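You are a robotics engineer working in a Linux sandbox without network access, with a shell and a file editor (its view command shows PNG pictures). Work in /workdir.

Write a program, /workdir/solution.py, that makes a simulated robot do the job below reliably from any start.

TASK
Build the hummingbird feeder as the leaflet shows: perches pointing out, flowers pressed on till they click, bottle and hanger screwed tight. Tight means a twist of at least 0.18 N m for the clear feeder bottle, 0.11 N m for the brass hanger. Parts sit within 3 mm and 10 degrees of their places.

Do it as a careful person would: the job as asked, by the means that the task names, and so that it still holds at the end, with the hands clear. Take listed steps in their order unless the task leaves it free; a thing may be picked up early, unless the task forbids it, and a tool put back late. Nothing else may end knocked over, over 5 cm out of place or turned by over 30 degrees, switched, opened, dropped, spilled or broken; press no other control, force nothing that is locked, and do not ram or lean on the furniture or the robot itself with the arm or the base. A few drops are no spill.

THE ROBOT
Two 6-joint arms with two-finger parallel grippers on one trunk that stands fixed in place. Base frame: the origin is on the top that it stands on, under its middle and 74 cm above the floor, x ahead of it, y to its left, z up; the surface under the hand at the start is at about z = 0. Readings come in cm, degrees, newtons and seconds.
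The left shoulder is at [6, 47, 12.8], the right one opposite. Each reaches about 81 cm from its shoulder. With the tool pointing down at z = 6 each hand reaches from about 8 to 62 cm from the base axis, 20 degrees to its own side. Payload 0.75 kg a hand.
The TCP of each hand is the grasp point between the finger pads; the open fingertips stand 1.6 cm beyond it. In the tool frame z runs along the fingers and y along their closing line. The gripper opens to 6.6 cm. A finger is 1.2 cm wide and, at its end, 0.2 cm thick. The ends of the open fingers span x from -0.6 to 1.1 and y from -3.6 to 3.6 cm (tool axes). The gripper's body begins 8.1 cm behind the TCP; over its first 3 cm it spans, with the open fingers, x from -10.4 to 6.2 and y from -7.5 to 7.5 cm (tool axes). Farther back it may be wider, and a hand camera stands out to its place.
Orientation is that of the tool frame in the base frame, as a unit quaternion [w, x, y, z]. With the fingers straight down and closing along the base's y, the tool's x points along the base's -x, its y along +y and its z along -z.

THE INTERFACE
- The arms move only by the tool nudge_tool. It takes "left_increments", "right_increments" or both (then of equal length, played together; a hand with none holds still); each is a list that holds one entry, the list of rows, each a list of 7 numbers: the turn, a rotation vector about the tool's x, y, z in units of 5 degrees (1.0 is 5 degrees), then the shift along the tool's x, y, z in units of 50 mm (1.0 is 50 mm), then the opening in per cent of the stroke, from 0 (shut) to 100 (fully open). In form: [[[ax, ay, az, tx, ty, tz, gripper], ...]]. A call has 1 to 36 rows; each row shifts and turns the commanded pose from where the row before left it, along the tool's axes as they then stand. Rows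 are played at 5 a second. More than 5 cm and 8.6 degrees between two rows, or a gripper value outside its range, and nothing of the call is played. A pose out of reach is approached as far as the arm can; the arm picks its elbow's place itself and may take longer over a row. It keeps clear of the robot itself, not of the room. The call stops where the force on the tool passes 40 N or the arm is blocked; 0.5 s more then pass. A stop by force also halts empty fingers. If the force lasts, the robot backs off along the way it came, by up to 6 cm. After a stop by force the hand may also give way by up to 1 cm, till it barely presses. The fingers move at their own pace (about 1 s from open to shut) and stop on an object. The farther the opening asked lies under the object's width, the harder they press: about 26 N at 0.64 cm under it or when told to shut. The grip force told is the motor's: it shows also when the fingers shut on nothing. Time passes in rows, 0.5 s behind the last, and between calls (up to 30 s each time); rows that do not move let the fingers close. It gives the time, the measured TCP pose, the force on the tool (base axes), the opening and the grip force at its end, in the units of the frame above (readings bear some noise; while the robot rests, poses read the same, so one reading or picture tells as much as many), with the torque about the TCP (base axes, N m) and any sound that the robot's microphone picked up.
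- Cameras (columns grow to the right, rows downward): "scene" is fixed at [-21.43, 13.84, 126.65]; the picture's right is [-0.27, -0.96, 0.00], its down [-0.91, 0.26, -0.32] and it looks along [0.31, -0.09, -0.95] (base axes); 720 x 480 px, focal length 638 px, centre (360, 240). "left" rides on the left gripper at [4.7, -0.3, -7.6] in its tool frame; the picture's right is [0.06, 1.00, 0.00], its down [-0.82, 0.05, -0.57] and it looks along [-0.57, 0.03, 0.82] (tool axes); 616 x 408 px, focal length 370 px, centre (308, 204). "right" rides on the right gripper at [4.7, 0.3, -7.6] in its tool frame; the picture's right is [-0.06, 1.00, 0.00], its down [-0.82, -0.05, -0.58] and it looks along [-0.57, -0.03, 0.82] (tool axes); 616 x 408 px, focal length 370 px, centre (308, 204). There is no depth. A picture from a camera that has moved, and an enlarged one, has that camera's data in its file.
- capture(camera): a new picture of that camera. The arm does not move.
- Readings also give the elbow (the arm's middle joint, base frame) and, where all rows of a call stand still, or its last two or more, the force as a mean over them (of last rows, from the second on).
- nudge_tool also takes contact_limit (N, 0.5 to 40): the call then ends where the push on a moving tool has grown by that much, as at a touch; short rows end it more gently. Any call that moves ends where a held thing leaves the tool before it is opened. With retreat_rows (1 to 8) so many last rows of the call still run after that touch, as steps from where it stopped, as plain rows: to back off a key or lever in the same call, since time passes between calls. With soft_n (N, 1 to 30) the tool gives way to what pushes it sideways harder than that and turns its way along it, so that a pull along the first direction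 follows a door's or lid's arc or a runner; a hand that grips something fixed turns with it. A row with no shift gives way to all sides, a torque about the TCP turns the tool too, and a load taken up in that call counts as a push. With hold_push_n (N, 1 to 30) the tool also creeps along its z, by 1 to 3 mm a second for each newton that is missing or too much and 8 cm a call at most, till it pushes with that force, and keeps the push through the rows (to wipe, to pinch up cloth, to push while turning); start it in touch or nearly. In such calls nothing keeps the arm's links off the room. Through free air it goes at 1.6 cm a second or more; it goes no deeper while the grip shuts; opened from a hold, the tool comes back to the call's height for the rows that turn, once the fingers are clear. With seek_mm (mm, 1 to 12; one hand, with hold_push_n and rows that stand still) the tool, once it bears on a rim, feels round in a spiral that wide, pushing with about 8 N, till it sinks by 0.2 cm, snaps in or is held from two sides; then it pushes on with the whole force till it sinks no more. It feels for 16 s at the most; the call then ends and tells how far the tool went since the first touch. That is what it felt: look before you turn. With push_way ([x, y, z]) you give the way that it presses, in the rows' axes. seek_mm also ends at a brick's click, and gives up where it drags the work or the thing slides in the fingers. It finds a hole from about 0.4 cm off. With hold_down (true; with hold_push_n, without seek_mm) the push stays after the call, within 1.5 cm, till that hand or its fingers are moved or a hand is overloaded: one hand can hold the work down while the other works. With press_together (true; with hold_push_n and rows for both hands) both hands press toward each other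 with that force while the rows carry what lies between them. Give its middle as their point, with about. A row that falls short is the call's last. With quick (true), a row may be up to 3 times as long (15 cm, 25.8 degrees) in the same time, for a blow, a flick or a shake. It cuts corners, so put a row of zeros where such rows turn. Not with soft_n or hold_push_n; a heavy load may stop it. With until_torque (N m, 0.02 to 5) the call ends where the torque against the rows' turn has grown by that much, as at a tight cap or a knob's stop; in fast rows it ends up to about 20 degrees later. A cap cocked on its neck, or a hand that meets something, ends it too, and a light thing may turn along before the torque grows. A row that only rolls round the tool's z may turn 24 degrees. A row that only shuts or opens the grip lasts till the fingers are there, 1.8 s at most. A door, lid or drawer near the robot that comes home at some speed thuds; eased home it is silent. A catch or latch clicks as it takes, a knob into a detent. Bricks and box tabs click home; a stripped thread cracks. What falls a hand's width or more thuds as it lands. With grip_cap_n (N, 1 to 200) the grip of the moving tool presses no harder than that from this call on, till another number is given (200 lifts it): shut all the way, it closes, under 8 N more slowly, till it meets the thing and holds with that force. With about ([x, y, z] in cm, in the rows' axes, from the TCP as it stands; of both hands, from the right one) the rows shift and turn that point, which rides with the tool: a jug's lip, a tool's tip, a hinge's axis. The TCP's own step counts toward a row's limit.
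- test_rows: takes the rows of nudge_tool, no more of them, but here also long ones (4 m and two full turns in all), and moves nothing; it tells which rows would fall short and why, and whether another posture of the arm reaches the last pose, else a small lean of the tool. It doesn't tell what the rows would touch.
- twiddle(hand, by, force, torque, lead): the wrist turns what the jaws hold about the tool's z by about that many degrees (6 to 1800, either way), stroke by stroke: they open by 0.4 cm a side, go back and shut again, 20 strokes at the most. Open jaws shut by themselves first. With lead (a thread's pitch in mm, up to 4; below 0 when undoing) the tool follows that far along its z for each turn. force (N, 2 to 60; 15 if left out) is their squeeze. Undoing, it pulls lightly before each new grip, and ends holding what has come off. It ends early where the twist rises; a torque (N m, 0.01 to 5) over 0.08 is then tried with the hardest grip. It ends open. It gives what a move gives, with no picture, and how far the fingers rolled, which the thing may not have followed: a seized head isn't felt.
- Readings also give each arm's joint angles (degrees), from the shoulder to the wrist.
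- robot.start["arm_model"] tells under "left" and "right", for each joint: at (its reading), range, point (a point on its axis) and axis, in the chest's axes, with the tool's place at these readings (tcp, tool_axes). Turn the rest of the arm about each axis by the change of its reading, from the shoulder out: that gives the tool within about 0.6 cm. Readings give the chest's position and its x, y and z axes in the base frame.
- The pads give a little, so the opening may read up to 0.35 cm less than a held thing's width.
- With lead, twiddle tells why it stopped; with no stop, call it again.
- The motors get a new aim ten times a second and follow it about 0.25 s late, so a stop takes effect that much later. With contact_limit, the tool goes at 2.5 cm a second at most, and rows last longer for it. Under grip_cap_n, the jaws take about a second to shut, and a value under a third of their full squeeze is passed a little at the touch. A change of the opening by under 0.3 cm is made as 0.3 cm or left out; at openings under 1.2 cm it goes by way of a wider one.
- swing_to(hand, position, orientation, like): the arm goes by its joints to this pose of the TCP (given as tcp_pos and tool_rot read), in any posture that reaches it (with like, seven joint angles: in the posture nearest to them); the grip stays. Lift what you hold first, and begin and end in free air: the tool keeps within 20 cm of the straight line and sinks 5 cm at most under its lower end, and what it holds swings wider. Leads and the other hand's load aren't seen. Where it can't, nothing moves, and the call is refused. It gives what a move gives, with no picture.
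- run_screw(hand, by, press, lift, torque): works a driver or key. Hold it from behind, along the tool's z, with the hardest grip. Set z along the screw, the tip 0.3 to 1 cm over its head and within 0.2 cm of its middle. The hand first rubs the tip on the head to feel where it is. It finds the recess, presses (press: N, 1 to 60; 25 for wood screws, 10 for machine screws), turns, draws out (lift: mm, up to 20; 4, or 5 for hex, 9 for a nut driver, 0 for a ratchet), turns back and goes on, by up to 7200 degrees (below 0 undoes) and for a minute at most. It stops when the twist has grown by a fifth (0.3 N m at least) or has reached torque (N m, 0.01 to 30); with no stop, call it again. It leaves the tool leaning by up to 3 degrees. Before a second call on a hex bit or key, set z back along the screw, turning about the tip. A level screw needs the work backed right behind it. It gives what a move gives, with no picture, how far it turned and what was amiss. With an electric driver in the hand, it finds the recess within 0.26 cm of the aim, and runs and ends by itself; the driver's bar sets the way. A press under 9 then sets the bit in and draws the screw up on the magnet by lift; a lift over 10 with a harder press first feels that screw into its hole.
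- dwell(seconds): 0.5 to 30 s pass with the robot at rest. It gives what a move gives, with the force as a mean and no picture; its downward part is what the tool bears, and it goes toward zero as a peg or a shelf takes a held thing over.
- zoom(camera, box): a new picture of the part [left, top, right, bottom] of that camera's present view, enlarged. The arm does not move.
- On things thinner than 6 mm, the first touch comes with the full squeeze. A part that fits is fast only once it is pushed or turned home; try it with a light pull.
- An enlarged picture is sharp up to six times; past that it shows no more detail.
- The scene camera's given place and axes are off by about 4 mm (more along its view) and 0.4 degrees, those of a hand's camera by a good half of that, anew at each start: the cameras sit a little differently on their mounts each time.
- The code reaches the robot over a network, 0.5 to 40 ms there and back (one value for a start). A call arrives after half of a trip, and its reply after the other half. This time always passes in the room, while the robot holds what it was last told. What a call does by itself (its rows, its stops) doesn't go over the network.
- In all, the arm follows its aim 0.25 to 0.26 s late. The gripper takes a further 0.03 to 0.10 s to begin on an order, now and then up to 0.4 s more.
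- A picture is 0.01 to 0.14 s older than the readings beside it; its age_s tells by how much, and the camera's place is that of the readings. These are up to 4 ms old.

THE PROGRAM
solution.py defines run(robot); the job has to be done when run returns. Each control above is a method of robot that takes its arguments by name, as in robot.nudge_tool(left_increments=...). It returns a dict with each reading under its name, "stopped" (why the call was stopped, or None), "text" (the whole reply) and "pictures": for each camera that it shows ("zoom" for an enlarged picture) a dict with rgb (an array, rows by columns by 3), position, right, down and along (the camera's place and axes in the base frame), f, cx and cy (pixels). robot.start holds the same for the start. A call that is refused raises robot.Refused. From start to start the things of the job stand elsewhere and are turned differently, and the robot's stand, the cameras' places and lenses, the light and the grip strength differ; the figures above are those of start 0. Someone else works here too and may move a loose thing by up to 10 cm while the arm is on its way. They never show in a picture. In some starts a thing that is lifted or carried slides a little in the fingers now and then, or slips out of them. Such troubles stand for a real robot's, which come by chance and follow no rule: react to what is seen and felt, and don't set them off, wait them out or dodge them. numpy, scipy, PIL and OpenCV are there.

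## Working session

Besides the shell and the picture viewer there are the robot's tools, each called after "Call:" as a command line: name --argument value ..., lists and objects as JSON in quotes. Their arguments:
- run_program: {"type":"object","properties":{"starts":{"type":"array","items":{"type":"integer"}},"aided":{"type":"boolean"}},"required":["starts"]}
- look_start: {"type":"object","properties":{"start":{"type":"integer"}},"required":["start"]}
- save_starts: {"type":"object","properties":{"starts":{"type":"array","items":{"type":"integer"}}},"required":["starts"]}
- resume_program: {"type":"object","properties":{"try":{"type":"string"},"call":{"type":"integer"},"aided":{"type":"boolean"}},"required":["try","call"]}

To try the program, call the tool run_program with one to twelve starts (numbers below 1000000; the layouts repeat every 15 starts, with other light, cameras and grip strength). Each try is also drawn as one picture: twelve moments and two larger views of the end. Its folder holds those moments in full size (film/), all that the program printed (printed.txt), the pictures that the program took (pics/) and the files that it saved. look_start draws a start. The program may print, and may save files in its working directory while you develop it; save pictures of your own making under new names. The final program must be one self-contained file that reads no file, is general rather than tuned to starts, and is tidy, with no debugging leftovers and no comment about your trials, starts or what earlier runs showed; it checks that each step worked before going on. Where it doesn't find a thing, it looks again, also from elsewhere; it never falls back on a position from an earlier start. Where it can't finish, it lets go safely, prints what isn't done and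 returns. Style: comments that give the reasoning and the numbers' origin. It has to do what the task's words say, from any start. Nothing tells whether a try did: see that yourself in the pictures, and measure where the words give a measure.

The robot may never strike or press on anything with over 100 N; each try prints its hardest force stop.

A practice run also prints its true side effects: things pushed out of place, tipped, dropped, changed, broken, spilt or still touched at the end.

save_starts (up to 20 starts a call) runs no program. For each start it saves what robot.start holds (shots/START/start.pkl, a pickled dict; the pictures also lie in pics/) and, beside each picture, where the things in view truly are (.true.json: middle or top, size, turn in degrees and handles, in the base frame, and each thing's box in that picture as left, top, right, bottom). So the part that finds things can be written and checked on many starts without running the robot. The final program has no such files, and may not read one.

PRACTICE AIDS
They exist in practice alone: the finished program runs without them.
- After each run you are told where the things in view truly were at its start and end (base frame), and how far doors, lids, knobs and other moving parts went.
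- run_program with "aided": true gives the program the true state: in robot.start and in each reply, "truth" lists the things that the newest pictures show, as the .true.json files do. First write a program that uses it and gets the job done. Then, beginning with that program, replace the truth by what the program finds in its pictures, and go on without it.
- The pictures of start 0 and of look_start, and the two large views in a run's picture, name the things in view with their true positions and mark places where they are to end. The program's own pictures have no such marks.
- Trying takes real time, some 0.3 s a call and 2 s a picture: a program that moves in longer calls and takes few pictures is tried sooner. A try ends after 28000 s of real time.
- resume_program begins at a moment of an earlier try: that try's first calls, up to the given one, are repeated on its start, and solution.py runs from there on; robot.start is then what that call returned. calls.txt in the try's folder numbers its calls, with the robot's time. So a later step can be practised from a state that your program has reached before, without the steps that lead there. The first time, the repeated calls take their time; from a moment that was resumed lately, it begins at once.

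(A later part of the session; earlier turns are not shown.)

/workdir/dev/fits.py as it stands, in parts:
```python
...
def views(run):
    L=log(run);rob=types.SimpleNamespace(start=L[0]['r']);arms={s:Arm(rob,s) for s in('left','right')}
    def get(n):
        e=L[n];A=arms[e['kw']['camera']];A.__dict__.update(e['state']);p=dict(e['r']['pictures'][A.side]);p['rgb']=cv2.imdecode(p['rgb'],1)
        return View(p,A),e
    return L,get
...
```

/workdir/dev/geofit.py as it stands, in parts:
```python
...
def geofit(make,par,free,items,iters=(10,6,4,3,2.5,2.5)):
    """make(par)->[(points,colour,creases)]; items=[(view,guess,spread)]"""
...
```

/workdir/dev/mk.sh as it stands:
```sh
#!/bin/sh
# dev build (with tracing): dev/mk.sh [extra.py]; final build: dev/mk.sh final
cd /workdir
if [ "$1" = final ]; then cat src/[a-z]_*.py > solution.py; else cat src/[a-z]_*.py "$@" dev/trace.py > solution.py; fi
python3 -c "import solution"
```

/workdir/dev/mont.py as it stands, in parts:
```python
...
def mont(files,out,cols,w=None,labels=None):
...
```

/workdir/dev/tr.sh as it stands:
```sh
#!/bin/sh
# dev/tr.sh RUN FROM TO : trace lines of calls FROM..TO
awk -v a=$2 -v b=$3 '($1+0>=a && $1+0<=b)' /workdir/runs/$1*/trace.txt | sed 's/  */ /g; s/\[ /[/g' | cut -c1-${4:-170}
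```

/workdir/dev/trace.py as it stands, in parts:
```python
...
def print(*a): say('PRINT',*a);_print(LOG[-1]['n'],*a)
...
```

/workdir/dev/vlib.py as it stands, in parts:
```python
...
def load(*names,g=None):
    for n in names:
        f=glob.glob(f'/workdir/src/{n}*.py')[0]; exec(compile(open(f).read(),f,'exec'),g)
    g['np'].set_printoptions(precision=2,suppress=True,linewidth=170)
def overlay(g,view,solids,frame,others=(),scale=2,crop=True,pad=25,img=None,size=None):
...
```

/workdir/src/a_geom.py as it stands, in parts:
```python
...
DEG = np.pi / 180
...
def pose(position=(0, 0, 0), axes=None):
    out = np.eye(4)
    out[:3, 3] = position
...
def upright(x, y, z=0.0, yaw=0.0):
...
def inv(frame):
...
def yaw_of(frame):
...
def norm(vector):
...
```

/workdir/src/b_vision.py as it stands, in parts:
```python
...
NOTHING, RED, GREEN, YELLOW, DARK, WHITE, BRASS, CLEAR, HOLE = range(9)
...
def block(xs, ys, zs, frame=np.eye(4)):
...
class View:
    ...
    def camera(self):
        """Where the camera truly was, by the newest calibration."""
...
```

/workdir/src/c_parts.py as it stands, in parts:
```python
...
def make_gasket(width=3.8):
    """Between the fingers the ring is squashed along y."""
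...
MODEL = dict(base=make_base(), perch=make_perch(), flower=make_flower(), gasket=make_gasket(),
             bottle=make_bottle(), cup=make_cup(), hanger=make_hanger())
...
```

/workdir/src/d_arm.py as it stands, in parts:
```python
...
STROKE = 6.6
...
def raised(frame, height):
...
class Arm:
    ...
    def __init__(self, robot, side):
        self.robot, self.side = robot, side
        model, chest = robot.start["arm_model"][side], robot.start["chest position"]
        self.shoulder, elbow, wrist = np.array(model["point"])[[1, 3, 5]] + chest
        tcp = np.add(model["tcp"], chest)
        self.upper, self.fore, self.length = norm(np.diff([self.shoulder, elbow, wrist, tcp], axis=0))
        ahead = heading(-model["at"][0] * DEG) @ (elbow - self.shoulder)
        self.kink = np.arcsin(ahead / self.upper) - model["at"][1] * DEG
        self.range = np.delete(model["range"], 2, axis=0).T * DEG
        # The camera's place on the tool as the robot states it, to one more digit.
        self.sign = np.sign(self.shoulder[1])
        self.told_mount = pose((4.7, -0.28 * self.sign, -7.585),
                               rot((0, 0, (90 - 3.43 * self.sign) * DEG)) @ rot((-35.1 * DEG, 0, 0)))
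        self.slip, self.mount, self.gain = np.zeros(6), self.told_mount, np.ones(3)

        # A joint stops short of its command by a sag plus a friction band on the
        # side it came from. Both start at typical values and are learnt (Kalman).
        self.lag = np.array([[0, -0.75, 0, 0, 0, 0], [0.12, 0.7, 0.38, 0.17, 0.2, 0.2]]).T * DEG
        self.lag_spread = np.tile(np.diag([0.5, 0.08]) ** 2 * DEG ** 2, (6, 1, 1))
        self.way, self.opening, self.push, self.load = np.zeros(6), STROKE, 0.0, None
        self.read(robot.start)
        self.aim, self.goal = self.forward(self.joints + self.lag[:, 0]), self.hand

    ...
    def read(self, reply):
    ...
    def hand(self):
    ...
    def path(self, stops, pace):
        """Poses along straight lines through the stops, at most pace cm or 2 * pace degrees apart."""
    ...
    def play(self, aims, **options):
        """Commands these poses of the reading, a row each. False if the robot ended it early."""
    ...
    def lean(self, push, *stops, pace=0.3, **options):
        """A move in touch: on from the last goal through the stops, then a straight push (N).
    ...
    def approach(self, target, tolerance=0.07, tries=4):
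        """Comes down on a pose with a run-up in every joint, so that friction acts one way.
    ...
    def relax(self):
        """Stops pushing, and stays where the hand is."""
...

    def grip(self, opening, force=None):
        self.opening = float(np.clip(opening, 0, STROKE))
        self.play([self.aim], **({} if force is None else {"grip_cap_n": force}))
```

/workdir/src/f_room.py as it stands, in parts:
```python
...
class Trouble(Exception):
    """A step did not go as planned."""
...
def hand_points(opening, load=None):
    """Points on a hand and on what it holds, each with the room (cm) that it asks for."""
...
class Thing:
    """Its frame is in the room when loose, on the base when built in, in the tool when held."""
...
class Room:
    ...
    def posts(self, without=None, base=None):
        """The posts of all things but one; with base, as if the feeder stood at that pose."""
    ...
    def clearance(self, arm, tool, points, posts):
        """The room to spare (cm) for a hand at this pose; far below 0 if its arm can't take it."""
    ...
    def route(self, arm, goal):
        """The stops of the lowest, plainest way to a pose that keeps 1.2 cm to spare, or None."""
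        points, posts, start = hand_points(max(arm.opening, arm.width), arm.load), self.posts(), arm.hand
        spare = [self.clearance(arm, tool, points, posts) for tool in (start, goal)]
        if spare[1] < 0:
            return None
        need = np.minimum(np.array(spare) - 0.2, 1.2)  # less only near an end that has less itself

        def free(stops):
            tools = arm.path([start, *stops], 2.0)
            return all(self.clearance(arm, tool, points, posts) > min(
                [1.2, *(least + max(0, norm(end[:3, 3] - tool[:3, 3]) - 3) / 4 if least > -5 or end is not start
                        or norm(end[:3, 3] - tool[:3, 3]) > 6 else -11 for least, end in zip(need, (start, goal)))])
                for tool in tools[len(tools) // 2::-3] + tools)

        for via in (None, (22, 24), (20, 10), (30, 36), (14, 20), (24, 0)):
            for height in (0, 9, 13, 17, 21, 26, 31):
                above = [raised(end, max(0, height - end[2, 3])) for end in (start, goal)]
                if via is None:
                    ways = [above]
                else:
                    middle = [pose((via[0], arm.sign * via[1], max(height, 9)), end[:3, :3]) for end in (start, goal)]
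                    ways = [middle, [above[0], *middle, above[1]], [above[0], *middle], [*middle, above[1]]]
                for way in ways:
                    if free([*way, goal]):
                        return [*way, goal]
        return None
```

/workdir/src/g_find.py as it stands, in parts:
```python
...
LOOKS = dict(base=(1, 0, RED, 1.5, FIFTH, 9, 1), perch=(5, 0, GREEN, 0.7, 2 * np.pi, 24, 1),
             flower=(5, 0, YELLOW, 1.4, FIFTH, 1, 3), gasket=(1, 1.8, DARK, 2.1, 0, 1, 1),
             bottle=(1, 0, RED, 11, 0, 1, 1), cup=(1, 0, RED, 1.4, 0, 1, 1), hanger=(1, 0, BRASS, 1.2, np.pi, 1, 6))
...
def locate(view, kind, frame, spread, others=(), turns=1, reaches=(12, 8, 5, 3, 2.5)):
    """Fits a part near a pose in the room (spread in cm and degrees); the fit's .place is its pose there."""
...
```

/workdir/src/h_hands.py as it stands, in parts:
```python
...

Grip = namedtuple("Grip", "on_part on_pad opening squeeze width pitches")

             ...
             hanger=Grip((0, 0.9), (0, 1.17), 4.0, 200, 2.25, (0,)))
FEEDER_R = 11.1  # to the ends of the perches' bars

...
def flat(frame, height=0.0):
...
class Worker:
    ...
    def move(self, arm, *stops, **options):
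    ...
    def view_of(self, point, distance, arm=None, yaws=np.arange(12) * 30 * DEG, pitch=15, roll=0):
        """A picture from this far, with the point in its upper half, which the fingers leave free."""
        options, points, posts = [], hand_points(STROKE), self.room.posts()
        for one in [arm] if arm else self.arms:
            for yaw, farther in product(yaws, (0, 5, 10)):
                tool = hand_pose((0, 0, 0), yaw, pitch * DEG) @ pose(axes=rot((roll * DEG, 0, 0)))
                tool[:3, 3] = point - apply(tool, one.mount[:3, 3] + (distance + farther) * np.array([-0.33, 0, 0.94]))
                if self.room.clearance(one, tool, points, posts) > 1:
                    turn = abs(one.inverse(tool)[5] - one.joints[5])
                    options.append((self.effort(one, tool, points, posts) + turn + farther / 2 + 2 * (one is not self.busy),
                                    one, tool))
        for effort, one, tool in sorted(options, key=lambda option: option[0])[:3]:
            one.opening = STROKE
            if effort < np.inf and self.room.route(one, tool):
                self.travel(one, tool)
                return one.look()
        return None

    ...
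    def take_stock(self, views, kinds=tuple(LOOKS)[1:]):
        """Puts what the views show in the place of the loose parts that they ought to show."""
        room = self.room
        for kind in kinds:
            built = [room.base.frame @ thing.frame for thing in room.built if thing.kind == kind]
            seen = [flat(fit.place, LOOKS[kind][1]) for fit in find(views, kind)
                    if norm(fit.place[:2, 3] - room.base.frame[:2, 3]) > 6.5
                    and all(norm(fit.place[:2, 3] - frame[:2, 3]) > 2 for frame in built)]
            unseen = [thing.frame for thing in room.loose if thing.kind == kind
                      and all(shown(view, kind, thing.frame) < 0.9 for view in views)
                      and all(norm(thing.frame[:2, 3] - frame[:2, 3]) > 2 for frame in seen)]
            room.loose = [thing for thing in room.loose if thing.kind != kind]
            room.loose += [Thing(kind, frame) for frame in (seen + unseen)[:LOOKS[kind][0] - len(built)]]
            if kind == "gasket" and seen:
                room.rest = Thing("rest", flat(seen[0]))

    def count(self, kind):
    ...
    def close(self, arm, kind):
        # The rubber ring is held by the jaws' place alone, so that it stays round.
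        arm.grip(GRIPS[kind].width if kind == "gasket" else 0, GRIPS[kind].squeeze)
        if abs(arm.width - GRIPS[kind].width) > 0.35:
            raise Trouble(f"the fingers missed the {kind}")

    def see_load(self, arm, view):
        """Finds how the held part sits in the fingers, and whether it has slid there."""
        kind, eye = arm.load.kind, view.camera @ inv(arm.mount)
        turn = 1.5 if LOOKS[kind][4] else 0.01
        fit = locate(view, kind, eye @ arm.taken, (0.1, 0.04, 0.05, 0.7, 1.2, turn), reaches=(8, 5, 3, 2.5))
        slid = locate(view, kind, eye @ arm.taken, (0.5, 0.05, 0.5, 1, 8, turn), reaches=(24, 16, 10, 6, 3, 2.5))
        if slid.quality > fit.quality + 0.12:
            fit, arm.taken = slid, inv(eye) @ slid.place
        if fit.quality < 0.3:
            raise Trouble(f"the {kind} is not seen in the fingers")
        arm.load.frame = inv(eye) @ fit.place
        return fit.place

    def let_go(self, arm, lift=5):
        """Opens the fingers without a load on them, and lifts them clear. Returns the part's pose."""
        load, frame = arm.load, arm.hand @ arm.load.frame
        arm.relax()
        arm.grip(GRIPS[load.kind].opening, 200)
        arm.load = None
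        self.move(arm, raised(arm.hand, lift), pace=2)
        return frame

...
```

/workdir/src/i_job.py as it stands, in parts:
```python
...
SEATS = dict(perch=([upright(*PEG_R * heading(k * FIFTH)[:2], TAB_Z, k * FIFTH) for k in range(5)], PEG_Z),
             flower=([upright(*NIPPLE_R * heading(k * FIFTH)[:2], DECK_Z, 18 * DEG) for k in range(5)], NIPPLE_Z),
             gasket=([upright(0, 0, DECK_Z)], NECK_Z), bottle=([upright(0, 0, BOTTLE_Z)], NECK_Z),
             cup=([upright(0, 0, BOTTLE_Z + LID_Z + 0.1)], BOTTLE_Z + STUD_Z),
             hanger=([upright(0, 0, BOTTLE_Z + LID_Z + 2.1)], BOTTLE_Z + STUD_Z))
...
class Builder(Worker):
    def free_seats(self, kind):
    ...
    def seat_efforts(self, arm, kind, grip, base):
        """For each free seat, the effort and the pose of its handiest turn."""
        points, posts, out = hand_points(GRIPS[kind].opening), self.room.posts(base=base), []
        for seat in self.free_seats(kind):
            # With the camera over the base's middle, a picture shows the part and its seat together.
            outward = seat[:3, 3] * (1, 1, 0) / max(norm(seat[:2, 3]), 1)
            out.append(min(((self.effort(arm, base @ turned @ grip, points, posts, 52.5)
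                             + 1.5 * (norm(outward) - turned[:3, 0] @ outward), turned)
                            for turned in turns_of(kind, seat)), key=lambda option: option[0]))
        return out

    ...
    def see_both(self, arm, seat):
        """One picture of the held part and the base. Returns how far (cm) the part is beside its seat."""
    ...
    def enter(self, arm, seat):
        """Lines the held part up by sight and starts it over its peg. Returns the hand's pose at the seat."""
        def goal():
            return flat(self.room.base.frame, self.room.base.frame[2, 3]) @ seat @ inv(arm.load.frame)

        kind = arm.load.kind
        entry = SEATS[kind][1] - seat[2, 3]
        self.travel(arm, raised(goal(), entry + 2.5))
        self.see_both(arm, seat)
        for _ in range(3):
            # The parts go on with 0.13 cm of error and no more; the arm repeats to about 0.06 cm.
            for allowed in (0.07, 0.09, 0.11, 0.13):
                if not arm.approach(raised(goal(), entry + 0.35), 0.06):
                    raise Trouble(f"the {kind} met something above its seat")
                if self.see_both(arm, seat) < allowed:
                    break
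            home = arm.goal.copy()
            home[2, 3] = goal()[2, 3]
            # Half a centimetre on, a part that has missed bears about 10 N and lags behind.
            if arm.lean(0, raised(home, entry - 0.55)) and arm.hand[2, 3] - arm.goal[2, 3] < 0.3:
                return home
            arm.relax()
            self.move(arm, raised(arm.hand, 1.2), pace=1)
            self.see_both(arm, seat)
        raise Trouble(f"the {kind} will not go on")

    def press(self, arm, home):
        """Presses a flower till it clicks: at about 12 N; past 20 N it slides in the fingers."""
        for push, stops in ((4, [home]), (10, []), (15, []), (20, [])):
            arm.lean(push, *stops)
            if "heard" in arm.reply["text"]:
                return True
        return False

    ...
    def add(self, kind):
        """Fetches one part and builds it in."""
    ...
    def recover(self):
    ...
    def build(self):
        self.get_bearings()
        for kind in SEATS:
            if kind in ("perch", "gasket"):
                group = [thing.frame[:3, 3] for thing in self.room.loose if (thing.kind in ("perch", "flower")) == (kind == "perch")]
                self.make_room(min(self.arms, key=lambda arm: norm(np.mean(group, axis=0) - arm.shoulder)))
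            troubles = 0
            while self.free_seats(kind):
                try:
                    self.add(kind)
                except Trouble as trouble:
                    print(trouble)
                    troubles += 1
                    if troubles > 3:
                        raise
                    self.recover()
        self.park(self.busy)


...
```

```bash
cd /workdir; python - <<'EOF'
import re
def sub(path, old, new):
    s=open(path).read()
    assert s.count(old)==1,(path,old,s.count(old))
    open(path,'w').write(s.replace(old,new))

sub('src/d_arm.py',"self.way, self.opening, self.push, self.load = np.zeros(6), STROKE, 0.0, None",
    "self.way, self.opening, self.push = np.zeros(6), STROKE, 0.0\n        self.load = self.taken = None  # the held part, and its pose in the tool when it was taken")
sub('src/d_arm.py','''    def grip(self, opening, force=None):
        self.opening = float(np.clip(opening, 0, STROKE))
        self.play([self.aim], **({} if force is None else {"grip_cap_n": force}))''',
'''    def grip(self, opening):
        self.opening = opening
        self.play([self.aim])''')

sub('src/f_room.py',open('src/f_room.py').read()[open('src/f_room.py').read().index("        need = np.minimum"):open('src/f_room.py').read().index("        for via in (None")],
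'''
        def need(tool):
            """Less room will do near an end that has less itself."""
            return min(1.2, *(least - 0.2 + max(0, norm(end[:3, 3] - tool[:3, 3]) - 3) * max(0.25, -least / 3)
                              for least, end in zip(spare, (start, goal))))

        def free(stops):
            tools = arm.path([start, *stops], 2.0)
            return all(self.clearance(arm, tool, points, posts) > need(tool) for tool in tools[::-3] + tools)

''')

s=open('src/h_hands.py').read()
a=s.index('Grip = namedtuple');b=s.index('FEEDER_R =')
s=s[:a]+'''Grip = namedtuple("Grip", "on_part on_pad opening width release pitches")

# Where the pads close, as (x, z) on the part and in the tool; the opening before the
# grip, in it and after it; and the hand's pitches (degrees), the best first.
# What is screwed in lies on the tool's axis, so that the last joint alone turns it.
GRIPS = dict(base=Grip((0, 3.2), (0.3, 1.0), 4.0, 2.11, 3.6, (0,)),
             perch=Grip((0, 1.2), (0.3, 1.14), 3.6, 1.52, 2.8, (10, 20, 0, -10, 30, -20)),
             flower=Grip((0.27, 1.45), (0.1, 0.75), 4.4, 2.45, 3.8, (0, 10, -10, 20, 30)),
             gasket=Grip((0, 0.2), (0.3, 1.38), 5.4, 3.4, 4.3, (0, 10, -10)),
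             bottle=Grip((0, 10), (0, 0.42), STROKE, 5.45, STROKE, (0,)),
             cup=Grip((0, 1.5), (0.2, 0.82), STROKE, 5.15, STROKE, (0, 10, -10, 20)),
             hanger=Grip((0, 0.9), (0, 1.17), 4.0, 2.25, 4.0, (0,)))
MODEL["held gasket"] = make_gasket(GRIPS["gasket"].width)
'''+s[b:]
open('src/h_hands.py','w').write(s)

sub('src/h_hands.py','''        options, points, posts = [], hand_points(STROKE), self.room.posts()
        for one in [arm] if arm else self.arms:
''','''        options, posts = [], self.room.posts()
        for one in [arm] if arm else [one for one in self.arms if one.load] or self.arms:
            one.opening = one.opening if one.load else STROKE
            points = hand_points(max(one.opening, one.width), one.load)
''')
sub('src/h_hands.py','''            one.opening = STROKE
            if effort < np.inf and''','''            if effort < np.inf and''')
sub('src/h_hands.py','''            if kind == "gasket" and seen:
                room.rest = Thing("rest", flat(seen[0]))
''','''            if kind == "gasket" and seen and not room.rest:
                room.rest = Thing("rest", flat(seen[0]))
''')
sub('src/h_hands.py','''arm.grip(GRIPS[kind].width if kind == "gasket" else 0, GRIPS[kind].squeeze)''','''arm.grip(GRIPS[kind].width if kind == "gasket" else 0)''')
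sub('src/h_hands.py','''        turn = 1.5 if LOOKS[kind][4] else 0.01
        fit = locate(view, kind, eye @ arm.taken, (0.1, 0.04, 0.05, 0.7, 1.2, turn), reaches=(8, 5, 3, 2.5))
        slid = locate(view, kind, eye @ arm.taken, (0.5, 0.05, 0.5, 1, 8, turn), reaches=(24, 16, 10, 6, 3, 2.5))
        if slid.quality > fit.quality + 0.12:''','''        turn, shape = 1.5 if LOOKS[kind][4] else 0.01, "held gasket" if kind == "gasket" else kind
        fit = locate(view, shape, eye @ arm.taken, (0.1, 0.04, 0.05, 0.7, 1.2, turn), reaches=(8, 5, 3, 2.5))
        slid = locate(view, shape, eye @ arm.taken, (0.4, 0.05, 0.3, 1, 6, turn), reaches=(24, 16, 10, 6, 3, 2.5))
        if slid.quality > fit.quality + 0.06:''')
sub('src/h_hands.py','arm.grip(GRIPS[load.kind].opening, 200)','arm.grip(GRIPS[load.kind].release)')

sub('src/i_job.py','points, posts, out = hand_points(GRIPS[kind].opening)','points, posts, out = hand_points(GRIPS[kind].release)')
s=open('src/i_job.py').read()
a=s.index('        for _ in range(3):\n            # The parts go on');b=s.index('    def press(')
s=s[:a]+'''        # The picture tells least along the camera's line of sight, so later tries aim beside it.
        for aside in ((0, 0), (0, 0), (0.1, 0), (-0.1, 0), (0, 0.1), (0, -0.1)):
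            aimed = seat @ pose((*aside, 0))
            # The parts go on with 0.13 cm of error and no more; the arm repeats to about 0.06 cm.
            for allowed in (0.07, 0.09, 0.11, 0.13):
                if not arm.approach(raised(goal(aimed), entry + 0.25), 0.06):
                    raise Trouble(f"the {kind} met something above its seat")
                if self.see_both(arm, aimed) < allowed:
                    break
            home = arm.goal.copy()
            home[2, 3] = goal(aimed)[2, 3]
            # Half a centimetre on, a part that has missed bears about 10 N and lags behind.
            # One that lags less stands on the tip's slope, and slides on with a little more.
            for push in (0, 4):
                if not arm.lean(push, raised(home, entry - 0.55)) or arm.hand[2, 3] - arm.goal[2, 3] > 0.48:
                    break
                if arm.hand[2, 3] - arm.goal[2, 3] < 0.2:
                    return home
            arm.relax()
            self.move(arm, raised(arm.hand, 1.2), pace=1)
            self.see_both(arm, seat)
        raise Trouble(f"the {kind} will not go on")

'''+s[b:]
s=s.replace('''        def goal():
            return flat(self.room.base.frame, self.room.base.frame[2, 3]) @ seat @ inv(arm.load.frame)
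''','''        def goal(place):
            return flat(self.room.base.frame, self.room.base.frame[2, 3]) @ place @ inv(arm.load.frame)
''').replace('raised(goal(), entry + 2.5)','raised(goal(seat), entry + 2.5)')
s=s.replace('''            troubles = 0
            while self.free_seats(kind):
                try:
                    self.add(kind)
                except Trouble as trouble:
                    print(trouble)
                    troubles += 1
                    if troubles > 3:
                        raise
                    self.recover()
''','''            for _ in range(2 * len(SEATS[kind][0]) + 3):
                try:
                    if self.free_seats(kind):
                        self.add(kind)
                except Trouble as trouble:
                    print(trouble)
                    self.recover()
            if self.free_seats(kind):
                raise Trouble("too many")
''')
open('src/i_job.py','w').write(s)
EOF
dev/mk.sh; grep -n "def locate" -A10 src/g_find.py | head -14
```

```text
80:def locate(view, kind, frame, spread, others=(), turns=1, reaches=(12, 8, 5, 3, 2.5)):
81-    """Fits a part near a pose in the room (spread in cm and degrees); the fit's .place is its pose there."""
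82-    eye, spread = inv(view.camera), np.array(spread) * [1, 1, 1, DEG, DEG, DEG]
83-    others = [view.fingers, *((MODEL[name], eye @ place) for name, place in others)]
84-    guesses = [frame] + [frame @ upright(0, 0, 0, k * LOOKS[kind][4] / turns) for k in range(1, turns)]
85-    fit = max((Fit(view, MODEL[kind], eye @ guess, spread, others, reaches) for guess in guesses),
86-              key=lambda fit: fit.quality)
87-    fit.place = view.camera @ fit.frame
88-    return fit
89-
90-
```

Call:
run_program --starts '[0]'

```text
start 0: the program ran to its end; ended at 504 s after 321 calls; force stops 0; side effects: none; picture: runs/021_start0/film.png
truly, at the start (base frame, cm): feeder base middle [17.6, 4.3, 2.0], turned -81.0 degrees; green perch middle [18.2, 21.4, 0.8], turned -127.0 degrees; green perch middle [20.5, 30.3, 0.8], turned -82.0 degrees; green perch middle [19.7, 37.2, 0.8], turned -117.0 degrees; green perch middle [25.6, 22.0, 0.8], turned -97.0 degrees; green perch middle [27.3, 30.9, 0.8], turned -88.0 degrees; black gasket middle [4.1, -14.1, 2.0], turned -96.0 degrees; red ant guard cup middle [17.8, -24.1, 1.0], turned -79.0 degrees; yellow flower middle [4.1, 16.2, 0.8], turned -125.0 degrees; yellow flower middle [10.9, 30.8, 0.8], turned -80.0 degrees; yellow flower middle [-2.5, 32.1, 0.8], turned -96.0 degrees; yellow flower middle [3.9, 21.7, 0.8], turned -123.0 degrees; yellow flower middle [1.5, 27.5, 0.8], turned -105.0 degrees; clear feeder bottle middle [19.0, -15.3, 7.1], turned -120.0 degrees; brass hanger middle [5.0, -30.2, 2.1], turned -73.0 degrees; leaflet middle [43.6, 15.5, 13.3], turned -85.0 degrees
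truly, at the end (base frame, cm): feeder base middle [18.7, -0.9, 2.0], turned -82.0 degrees; green perch middle [10.7, -2.1, 1.6], turned -172.0 degrees; green perch middle [25.4, 5.1, 1.6], turned 44.0 degrees; green perch middle [26.9, -4.9, 1.6], turned -28.0 degrees; green perch middle [15.3, 6.9, 1.6], turned 116.0 degrees; green perch middle [17.7, -9.4, 1.6], turned -100.0 degrees; black gasket middle [3.8, -14.4, 2.1], turned -100.0 degrees; red ant guard cup middle [17.8, -24.1, 1.0], turned -79.0 degrees; yellow flower middle [18.4, -5.4, 3.0], turned -81.0 degrees; yellow flower middle [17.2, 3.3, 3.0], turned 135.0 degrees; yellow flower middle [14.6, -1.5, 3.0], turned -153.0 degrees; yellow flower middle [23.3, -3.0, 3.0], turned -10.0 degrees; yellow flower middle [22.5, 2.4, 3.0], turned 63.0 degrees; clear feeder bottle middle [19.0, -15.3, 7.1], turned -120.0 degrees; brass hanger middle [5.0, -30.2, 2.1], turned -73.0 degrees; gasket rest middle [4.1, -14.2, 0.9], turned -96.0 degrees
312 the gasket is no longer where it was
321 the gasket is not seen in the fingers
eption, another exception occurred:

Traceback (most recent call last):
  File "solution.py", line 1515, in run
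    try: _run(Spy(robot))
         ~~~~^^^^^^^^^^^^
  File "solution.py", line 1450, in run
    Builder(robot).build()
    ~~~~~~~~~~~~~~~~~~~~^^
  File "solution.py", line 1443, in build
    self.recover()
    ~~~~~~~~~~~~^^
  File "solution.py", line 1489, in g
    out=f(self,*a,**k)
  File "solution.py", line 1426, in recover
    raise Trouble("holding")
<run_path>.Trouble: holding
```

```bash
cd /workdir; dev/tr.sh 021 298 321 150; grep -c "lean 0" runs/021*/trace.txt; grep "lean 0\|lean 4" runs/021*/trace.txt | sed 's/  */ /g' | cut -c1-100; cat dev/fits.py | head -40
```

```text
298 approach x1 p[4.2 -13.9 3.4] e[0.5 0.9 -0.1] F[-0.6 0.6 3.6] w5.39
299 grip 3.4 w 3.44 0.2
301 fit held gasket q0.74 [-0.8 -0.1 -0.6 -0.1 0.3 -0. ]
301 fit held gasket q0.81 [-0.5 -0.1 -2.1 -0.2 2.1 -0. ]
301 load vs taken [0. 0. 0. 0. 0. 0.]
302 travel right p[8.5 -23.9 5.1] e[0.9 1.1 3. ] F[-0.4 8. -0.5] w3.41 yaw 0
304 lean 2 p[8.4 -24. 1.6] e[0.4 0.3 -1.1] F[0.41 1.78 6.15] w3.41
306 grip 4.3 w 4.28 0.0
307 ADD gasket cpu 48
307 SHIFT gasket
307 TAKE gasket right [8.05 -23.98] pitch 0
308 travel right p[8.1 -23.6 6.5] e[-0.1 0.9 -1.1] F[-1.3 -6.8 -2. ] w5.39 yaw 90
309 fit gasket q0.00 [0. 0. 0. 0. 0. 0.]
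310 SEARCH gasket [8.05 -23.98 0. ]
311 travel right p[8.2 -21.6 25. ] e[-1.1 0. -2.2] F[0.2 -7.8 -4.7] w6.57 yaw 90
312 find gasket (3.8 -14.3 q0.97)
312 PRINT the gasket is no longer where it was
312 RECOVER
313 grip 6.6 w 6.57 0.0
314 ADD gasket cpu 49
314 SHIFT gasket
314 TAKE gasket right [3.76 -14.29] pitch 0
315 travel right p[4.2 -14.3 8.5] e[1.1 -0.3 1.5] F[0.5 0.6 4.7] w5.39 yaw -1
316 fit gasket q0.99 [0.1 -0.1 -0.1 -0. 0. -0. ]
318 approach x1 p[4.1 -14.3 3.3] e[0.3 0.3 -0.3] F[-0.5 1.1 4.2] w5.39
319 grip 3.4 w 3.41 1.0
321 fit held gasket q0.01 [0.2 0. 0. -0. 0. 0. ]
321 fit held gasket q0.02 [0.9 -0. 0.2 0. 0.2 -0. ]
321 PRINT the gasket is not seen in the fingers
321 RECOVER
321 Traceback (most recent call last):
321 END cpu 50
10
58 lean 0 p[23.7 9.6 3.8] e[-0.5 0.6 -1.1] F[ 0.6 -1.3 4.3] w1.49
59 lean 4 p[23.7 9.5 3. ] e[-0.2 -0. 0.3] F[ 2.81 -4.45 12.25] w1.49
76 lean 0 p[14.7 11. 3.9] e[-0.4 -0.9 0.5] F[ 1.6 -0.9 3.4] w1.49
77 lean 4 p[14.6 10.9 3. ] e[-0.7 -1.3 0.3] F[ 0.35 0.41 10.42] w1.49
96 lean 0 p[10.6 2.8 4.1] e[0.3 0.5 1.2] F[ 1.5 -2.7 3.8] w1.49
97 lean 4 p[10.6 2.8 3.1] e[0.2 0.5 0.2] F[-0.16 1.82 7.69] w1.49
121 lean 0 p[24.6 0.7 4.1] e[-0.6 0.1 -0.3] F[ 0.7 -2.3 3.9] w1.49
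122 lean 4 p[24.6 0.7 3.2] e[-0.6 -0.3 0.3] F[ 1.61 -3.69 11.03] w1.49
145 lean 0 p[16.8 -3.2 3.9] e[-0.6 -0.4 0.2] F[ 0. -2.4 4.5] w1.49
146 lean 4 p[16.8 -3.2 3. ] e[-0.7 -0.8 0.3] F[ 0.76 -4.03 9.82] w1.49
170 lean 0 p[21.4 7.5 4.8] e[-0.2 0.2 0.1] F[ 2. -1.3 4. ] w2.42
171 lean 4 p[21.4 7.5 4.5] e[-0.3 -0.3 1.3] F[ 0.56 0.29 10.82] w2.42
189 lean 0 p[15.8 8.3 4.7] e[-0.4 -0.2 0.1] F[ 0.9 -2.2 4.8] w2.42
190 lean 4 p[15.8 8.3 4.4] e[-0.7 0.5 1.1] F[-0.54 1.89 9.08] w2.42
221 lean 0 p[13.2 3.3 5.1] e[-0.2 -1.1 4.3] F[ 1.7 -3.8 15. ] w2.42
222 lean 4 p[13.2 3.5 4.4] e[-0.5 1. -2.8] F[0.18 0.52 7.54] w2.42
223 lean 4 p[13.2 3.4 4.4] e[-0.4 0.4 1.6] F[ 0.1 -2. 12.9] w2.42
250 lean 0 p[22.4 2.2 4.8] e[-0.6 -0. -0.5] F[ 1.5 -1.3 3.9] w2.45
251 lean 4 p[22.4 2.1 4.6] e[-0.3 -0.4 2.2] F[ 0.91 -2.09 12.17] w2.45
275 lean 0 p[17.2 -0.5 4.8] e[-0.6 0.2 -0.5] F[ 0.4 -0.7 2.4] w2.42
276 lean 4 p[17.2 -0.6 4.5] e[-0.3 -0.5 1.2] F[-0.06 1.68 10.56] w2.42
# fits.py RUN cols call... : overlay of logged fits (call numbers); suffix r = raw picture
from vlib import *
import types
load('a','b','c','d','e','f','g','h','i',g=globals())
def views(run):
    L=log(run);rob=types.SimpleNamespace(start=L[0]['r']);arms={s:Arm(rob,s) for s in('left','right')}
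    def get(n):
        e=L[n];A=arms[e['kw']['camera']];A.__dict__.update(e['state']);p=dict(e['r']['pictures'][A.side]);p['rgb']=cv2.imdecode(p['rgb'],1)
        return View(p,A),e
    return L,get
if __name__=='__main__':
    L,get=views(sys.argv[1]);ims=[];lab=[]
    for a in sys.argv[3:]:
        v,e=get(int(a.rstrip('r')));im=Image.fromarray(np.clip(v.rgb,0,255).astype(np.uint8));last={}
        for f in e.get('fits',[]): last.setdefault(f[0],f)
        for n,f,o,g,sp,q in last.values() if a[-1]!='r' else (): im=overlay(globals(),v,MODEL[n],f,[v.fingers]+[(MODEL[k],p) for k,p in o],scale=1,crop=False,img=im)
        ims.append(im);lab.append(a+' '+' '.join('%s %.2f'%(f[0],f[5]) for f in last.values()))
    mont(ims,'/workdir/dev/m1.png',int(sys.argv[2]),min(616,1260//int(sys.argv[2])),labels=lab)
```

```bash
cd /workdir; dev/tr.sh 021 280 297 150; cd dev; python fits.py 021 2 296 301 309r 321r
```

```text
280 grip 3.8 w 3.81 0.1
282 fit flower q0.89 [0.5 -0.1 1.2 -0. -0.2 0.6]
282 fit base q0.87 [-0.4 -0.6 0.6 -0. -0. 0. ]
282 SHIFT BASE [-28.08 -42.56 0. 0. 0. 0. ] [18.92 -0.69]
283 travel left p[18. 3.9 9.1] e[0.1 -0.8 -0.6] F[4.1 -12. -0.7] w4.12 yaw -75
284 fit base q0.92 [0. 0.3 0.2 0.1 -0. 1. ]
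286 approach x1 p[18. 4. 4.4] e[0.7 -0.1 1.6] F[1.4 -1.3 4.7] w4.12
287 grip 0 w 2.11 26.1
291 grip 3.6 w 3.6 0.1
293 fit base q0.88 [-0. -0.3 0.8 0.1 -0. -0.1]
293 ADD gasket cpu 46
293 SHIFT gasket
293 TAKE gasket right [3.63 -14.31] pitch 0
294 travel left p[30.1 46.8 30.2] e[0.7 -1.7 1.6] F[-5.6 0.1 -7.1] w3.60 yaw 0
295 travel right p[4.1 -14.5 8.3] e[2.2 -1.9 -0.8] F[1.8 -8. 0.5] w5.39 yaw -1
296 fit gasket q0.99 [2.2 3. 0. -0. 0. 0. ]
```

View /workdir/dev/m1.png

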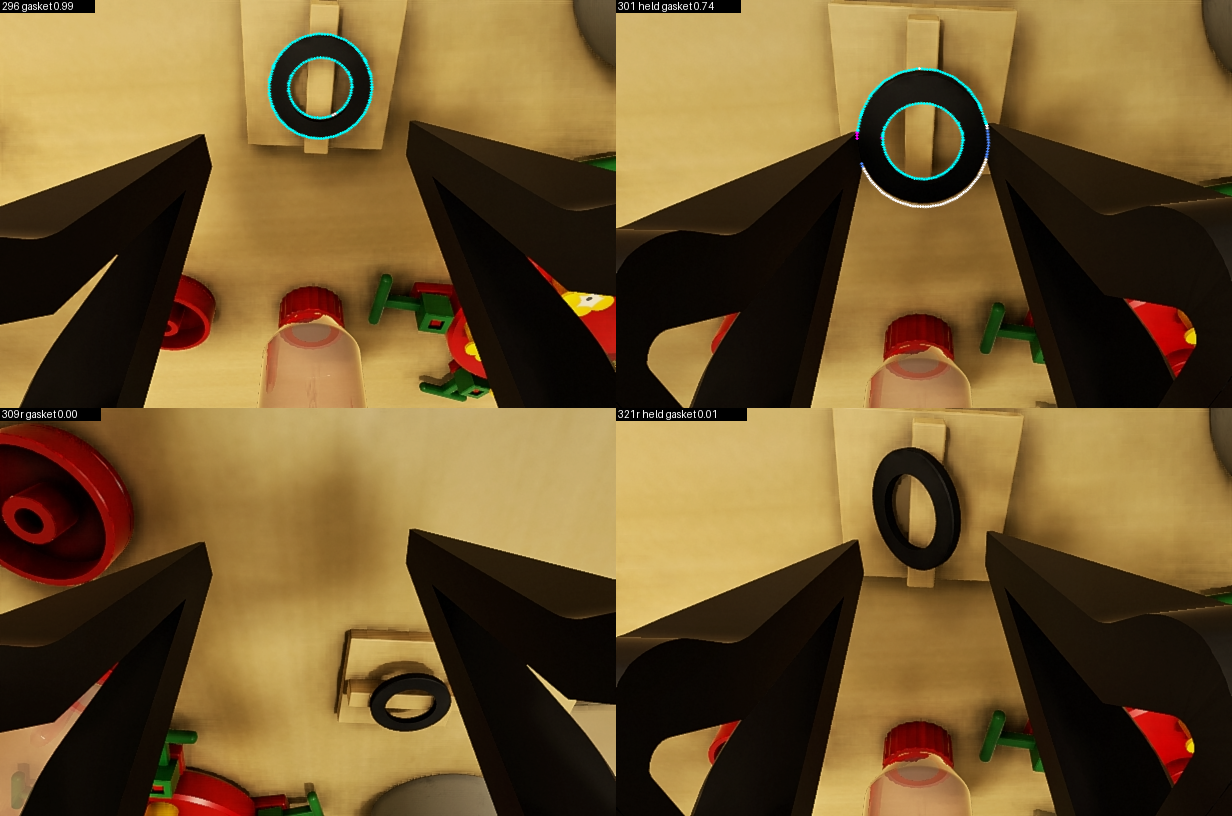

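```bash
cd /workdir; grep -n -i "gasket" dev/y*.py | cut -c1-260 | head -12; python - <<'EOF'
import json,glob
for n in range(15):
    for f in glob.glob(f'/workdir/shots/{n}/pics/*scene*.true.json'):
        d=json.load(open(f))
        L=d if isinstance(d,list) else d.get('things',d)
        print(n,[(t['name'],t.get('turn'),t.get('size')) if 0 else {k:v for k,v in t.items() if k!='box'} for t in L if 'gasket' in str(t.get('name'))][:1])
EOF
```

```text
dev/y5.py:6:        A.go(hand_pose((10,-28,14),1.5));I=pick(A,'gasket',P,G,5.4,3);S=pose((0,0,NECK_Z))
dev/y5.py:8:        A.go(raised(W@S@inv(I),.8),pace=1);I,W=both(A,'gasket',I,W,S,'hover');T=raised(W@S@inv(I),-1.6);A.go(T,pace=.3,free=False);show(A,'down');I,W=both(A,'gasket',I,W,S,'down',.3)
dev/y5.py:9:        A.grip(5,200);A.go(raised(T,4),pace=1.5);v=A.look();W,g=locate(A,v,'base',W,[.15,.15,.08,.2,.2,1]);P,f=locate(A,v,'gasket',raised(W@S,-1.8),[.2,.2,.3,2,2,3]);print('gasket',o6(W@S,P),f.quality)
dev/y6.py:9:        A.go(raised(A.hand,6),hand_pose((9,-14,16),3));I=pick(A,'gasket',P,G,5.4,3)
dev/y6.py:11:        A.go(raised(W@S@inv(I),.8),pace=1);I,W=both(A,'gasket',I,W,S,'hover');T=raised(W@S@inv(I),-1.5);A.go(T,pace=.3,free=False);show(A,'down');I,W=both(A,'gasket',I,W,S,'down',.3)
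dev/y6.py:12:        A.grip(5,200);A.go(raised(T,4),pace=1.5);v=A.look();W,g=locate(A,v,'base',W,[.15,.15,.08,.2,.2,1]);P,f=locate(A,v,'gasket',raised(W@S,-1.8),[.2,.2,.3,2,2,3]);print('gasket',o6(W@S,P),f.quality)
0 [{'name': 'black gasket', 'centre': [4.1, -14.1, 2.0], 'size': [3.8, 3.8, 0.4], 'yaw': -96.0, 'tilt': 0, 'foot_top_z': [1.8, 2.2]}]
1 [{'name': 'black gasket', 'centre': [-0.2, -15.4, 2.0], 'size': [3.8, 3.8, 0.4], 'yaw': -108.0, 'tilt': 0, 'foot_top_z': [1.8, 2.2]}]
2 [{'name': 'black gasket', 'centre': [4.0, -11.8, 2.0], 'size': [3.8, 3.8, 0.4], 'yaw': -103.0, 'tilt': 0, 'foot_top_z': [1.8, 2.2]}]
3 [{'name': 'black gasket', 'centre': [3.3, -18.2, 2.0], 'size': [3.8, 3.8, 0.4], 'yaw': -69.0, 'tilt': 0, 'foot_top_z': [1.8, 2.2]}]
4 [{'name': 'black gasket', 'centre': [2.8, -11.0, 2.0], 'size': [3.8, 3.8, 0.4], 'yaw': -58.0, 'tilt': 0, 'foot_top_z': [1.8, 2.2]}]
5 [{'name': 'black gasket', 'centre': [3.1, -17.2, 2.0], 'size': [3.8, 3.8, 0.4], 'yaw': -60.0, 'tilt': 0, 'foot_top_z': [1.8, 2.2]}]
6 [{'name': 'black gasket', 'centre': [3.8, -15.9, 2.0], 'size': [3.8, 3.8, 0.4], 'yaw': -64.0, 'tilt': 0, 'foot_top_z': [1.8, 2.2]}]
7 [{'name': 'black gasket', 'centre': [2.0, -16.6, 2.0], 'size': [3.8, 3.8, 0.4], 'yaw': -103.0, 'tilt': 0, 'foot_top_z': [1.8, 2.2]}]
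8 [{'name': 'black gasket', 'centre': [25.7, 15.6, 2.0], 'size': [3.8, 3.8, 0.4], 'yaw': 100.0, 'tilt': 0, 'foot_top_z': [1.8, 2.2]}]
9 [{'name': 'black gasket', 'centre': [6.8, -16.3, 2.0], 'size': [3.8, 3.8, 0.4], 'yaw': -58.0, 'tilt': 0, 'foot_top_z': [1.8, 2.2]}]
10 [{'name': 'black gasket', 'centre': [9.1, -9.8, 2.0], 'size': [3.8, 3.8, 0.4], 'yaw': -104.0, 'tilt': 0, 'foot_top_z': [1.8, 2.2]}]
11 [{'name': 'black gasket', 'centre': [6.6, -19.6, 2.0], 'size': [3.8, 3.8, 0.4], 'yaw': -102.0, 'tilt': 0, 'foot_top_z': [1.8, 2.2]}]
12 []
13 []
14 [{'name': 'black gasket', 'centre': [5.4, -18.5, 2.0], 'size': [3.8, 3.8, 0.4], 'yaw': -84.0, 'tilt': 0, 'foot_top_z': [1.8, 2.2]}]
```

```bash
cd /workdir; sed -n 4,9p dev/y6.py | cut -c1-330; cat dev/geofit.py | head -50; ls runs | head -30
```

```text
        L.go(raised(L.hand,6));L.go(hand_pose((22,25,20),-1),hand_pose((34,47,22),0))
        A.go(hand_pose((24,-22,22),1.5),hand_pose((18,3,18),1.5));G=hand_pose((.3,0,1.62+2.6),1.5-yaw_of(W)+np.pi*0,0)@pose((-.6,0,0))
        A.opening=4;A.go(raised(W@G,4));v=A.look();W,g=locate(A,v,'base',W,[.5,.5,.1,.2,.2,2]);A.go(W@G,pace=1);A.grip(0);show(A,'neck')
        W2=pose((3,-5.5,0))@W;A.go(raised(W@G,.6),raised(W2@G,.6),pace=1);A.go(W2@G,pace=.5,free=False);A.grip(4);A.go(raised(W2@G,5));v=A.look();W,g=locate(A,v,'base',W2,[.5,.5,.1,.2,.2,2]);print('moved',o6(W2,W),g.quality)
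        P=upright(4.1,-14.1,1.8,-6*DEG);G=hand_pose((-.3,0,1.62-.2),np.pi,0)
        A.go(raised(A.hand,6),hand_pose((9,-14,16),3));I=pick(A,'gasket',P,G,5.4,3)
from fits import *
def geofit(make,par,free,items,iters=(10,6,4,3,2.5,2.5)):
    """make(par)->[(points,colour,creases)]; items=[(view,guess,spread)]"""
    par=dict(par);frames=[it[1] for it in items]
    for reach in iters:
        raw=make(par);solids=[Solid(*r) for r in raw]
        n=len(free);N=n+6*len(items);H=np.zeros((N,N));b=np.zeros(N);H[:n,:n]+=np.eye(n)/.1**2
        dpts=[]
        for k in free:
            p2=dict(par);p2[k]+=1e-3;dpts.append([(np.array(r2[0])-np.array(r[0]))/1e-3 for r2,r in zip(make(p2),raw)])
        for i,(v,g,sp) in enumerate(items):
            f=Fit(v,solids,g,sp,[v.fingers],reaches=(reach*2,reach*1.4,reach) if reach<10 else (30,22,16,12,10),start=frames[i]);frames[i]=f.frame
            o=Outline(v,solids,f.frame,[v.fingers]);sh,su=o.match(v,reach);J=o.jacobian(v,f.frame)
            G=np.array([[ (d[s][a]*(1-t)+d[s][c]*t)@J[m,:3] for d in dpts] for m,((s,a,c),t) in enumerate(zip(o.source,o.part))])
            w=o.weight*su/(1+(sh/(.5*reach))**2)**2/1.5**2
            A=np.zeros((len(sh),N));A[:,:n]=G;A[:,n+6*i:n+6*i+6]=J
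            H+=A.T@(w[:,None]*A);b+=A.T@(w*sh)
            P=np.diag(1/np.array(sp)**2);sl=slice(n+6*i,n+6*i+6);H[sl,sl]+=P;b[sl]-=P@offset(g,f.frame)
            if reach==iters[-1]: print('%.2f'%f.quality,end=' ')
        x=np.linalg.solve(H,b)
        for k,d in zip(free,x): par[k]+=d
        frames=[f@step(x[n+6*i:n+6*i+6]) for i,f in enumerate(frames)]
    sd=np.sqrt(np.diag(np.linalg.inv(H)))
    print();print({k:'%.3f(%.3f)'%(par[k],s) for k,s in zip(free,sd)})
    return par,frames,[Solid(*r) for r in make(par)]
002_start0
003_start0
004_start0
005_start11
005_start13
005_start3
005_start8
006_start18
006_start3
006_start4
008_start0
009_start0
010_start0
011_start0
012_start0
013_start0
014_start0
015_start0
016_start0
017_start0
018_start0
019_start0
019_start13
019_start8
020_start0
021_start0
```

```bash
cd /workdir/dev; cat > g9.py <<'EOF'
from geofit import *
L,get=views('021')
def make(p): return [(block((-p['a'],p['a']),(-p['b'],p['b']),(0,p['h'])),CLEAR,True),(block((-p['l'],p['l']),(-p['w'],p['w']),(p['h'],1.8)),CLEAR,True)]
items=[]
for n in (296,301,309,312,316,321):
    v,e=get(n);items.append((v,inv(v.camera)@upright(3.8,-14.3,0,-6*DEG),np.array([.3,.3,.08,.003,.003,.05])))
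par,fr,sol=geofit(make,dict(a=3,b=3,h=.6,l=2.8,w=.5),list('abhlw'),items)
ims=[]
for (v,_,_),f in zip(items,fr):
    ims.append(overlay(globals(),v,sol,f,[v.fingers],scale=1,crop=False));print((v.camera@f)[:3,3].round(2),yaw_of(v.camera@f)/DEG)
mont(ims,'m1.png',3,420)
EOF
python g9.py
```

```text
0.98 0.81 0.74 0.89 0.98 0.97 0.98 0.81 0.70 0.88 0.98 0.97 
{'a': '2.985(0.012)', 'b': '2.989(0.010)', 'h': '0.778(0.025)', 'l': '2.784(0.013)', 'w': '0.490(0.006)'}
[  3.85 -14.02  -0.01] -7.105869648469246
[  3.84 -14.17   0.03] -6.990085426798833
[  3.7  -14.09  -0.  ] -6.968076836209496
[  3.81 -14.16  -0.01] -7.03205227722432
[  3.85 -14.17  -0.02] -7.108903715018113
[  3.86 -14.16   0.06] -7.030916589520447
```

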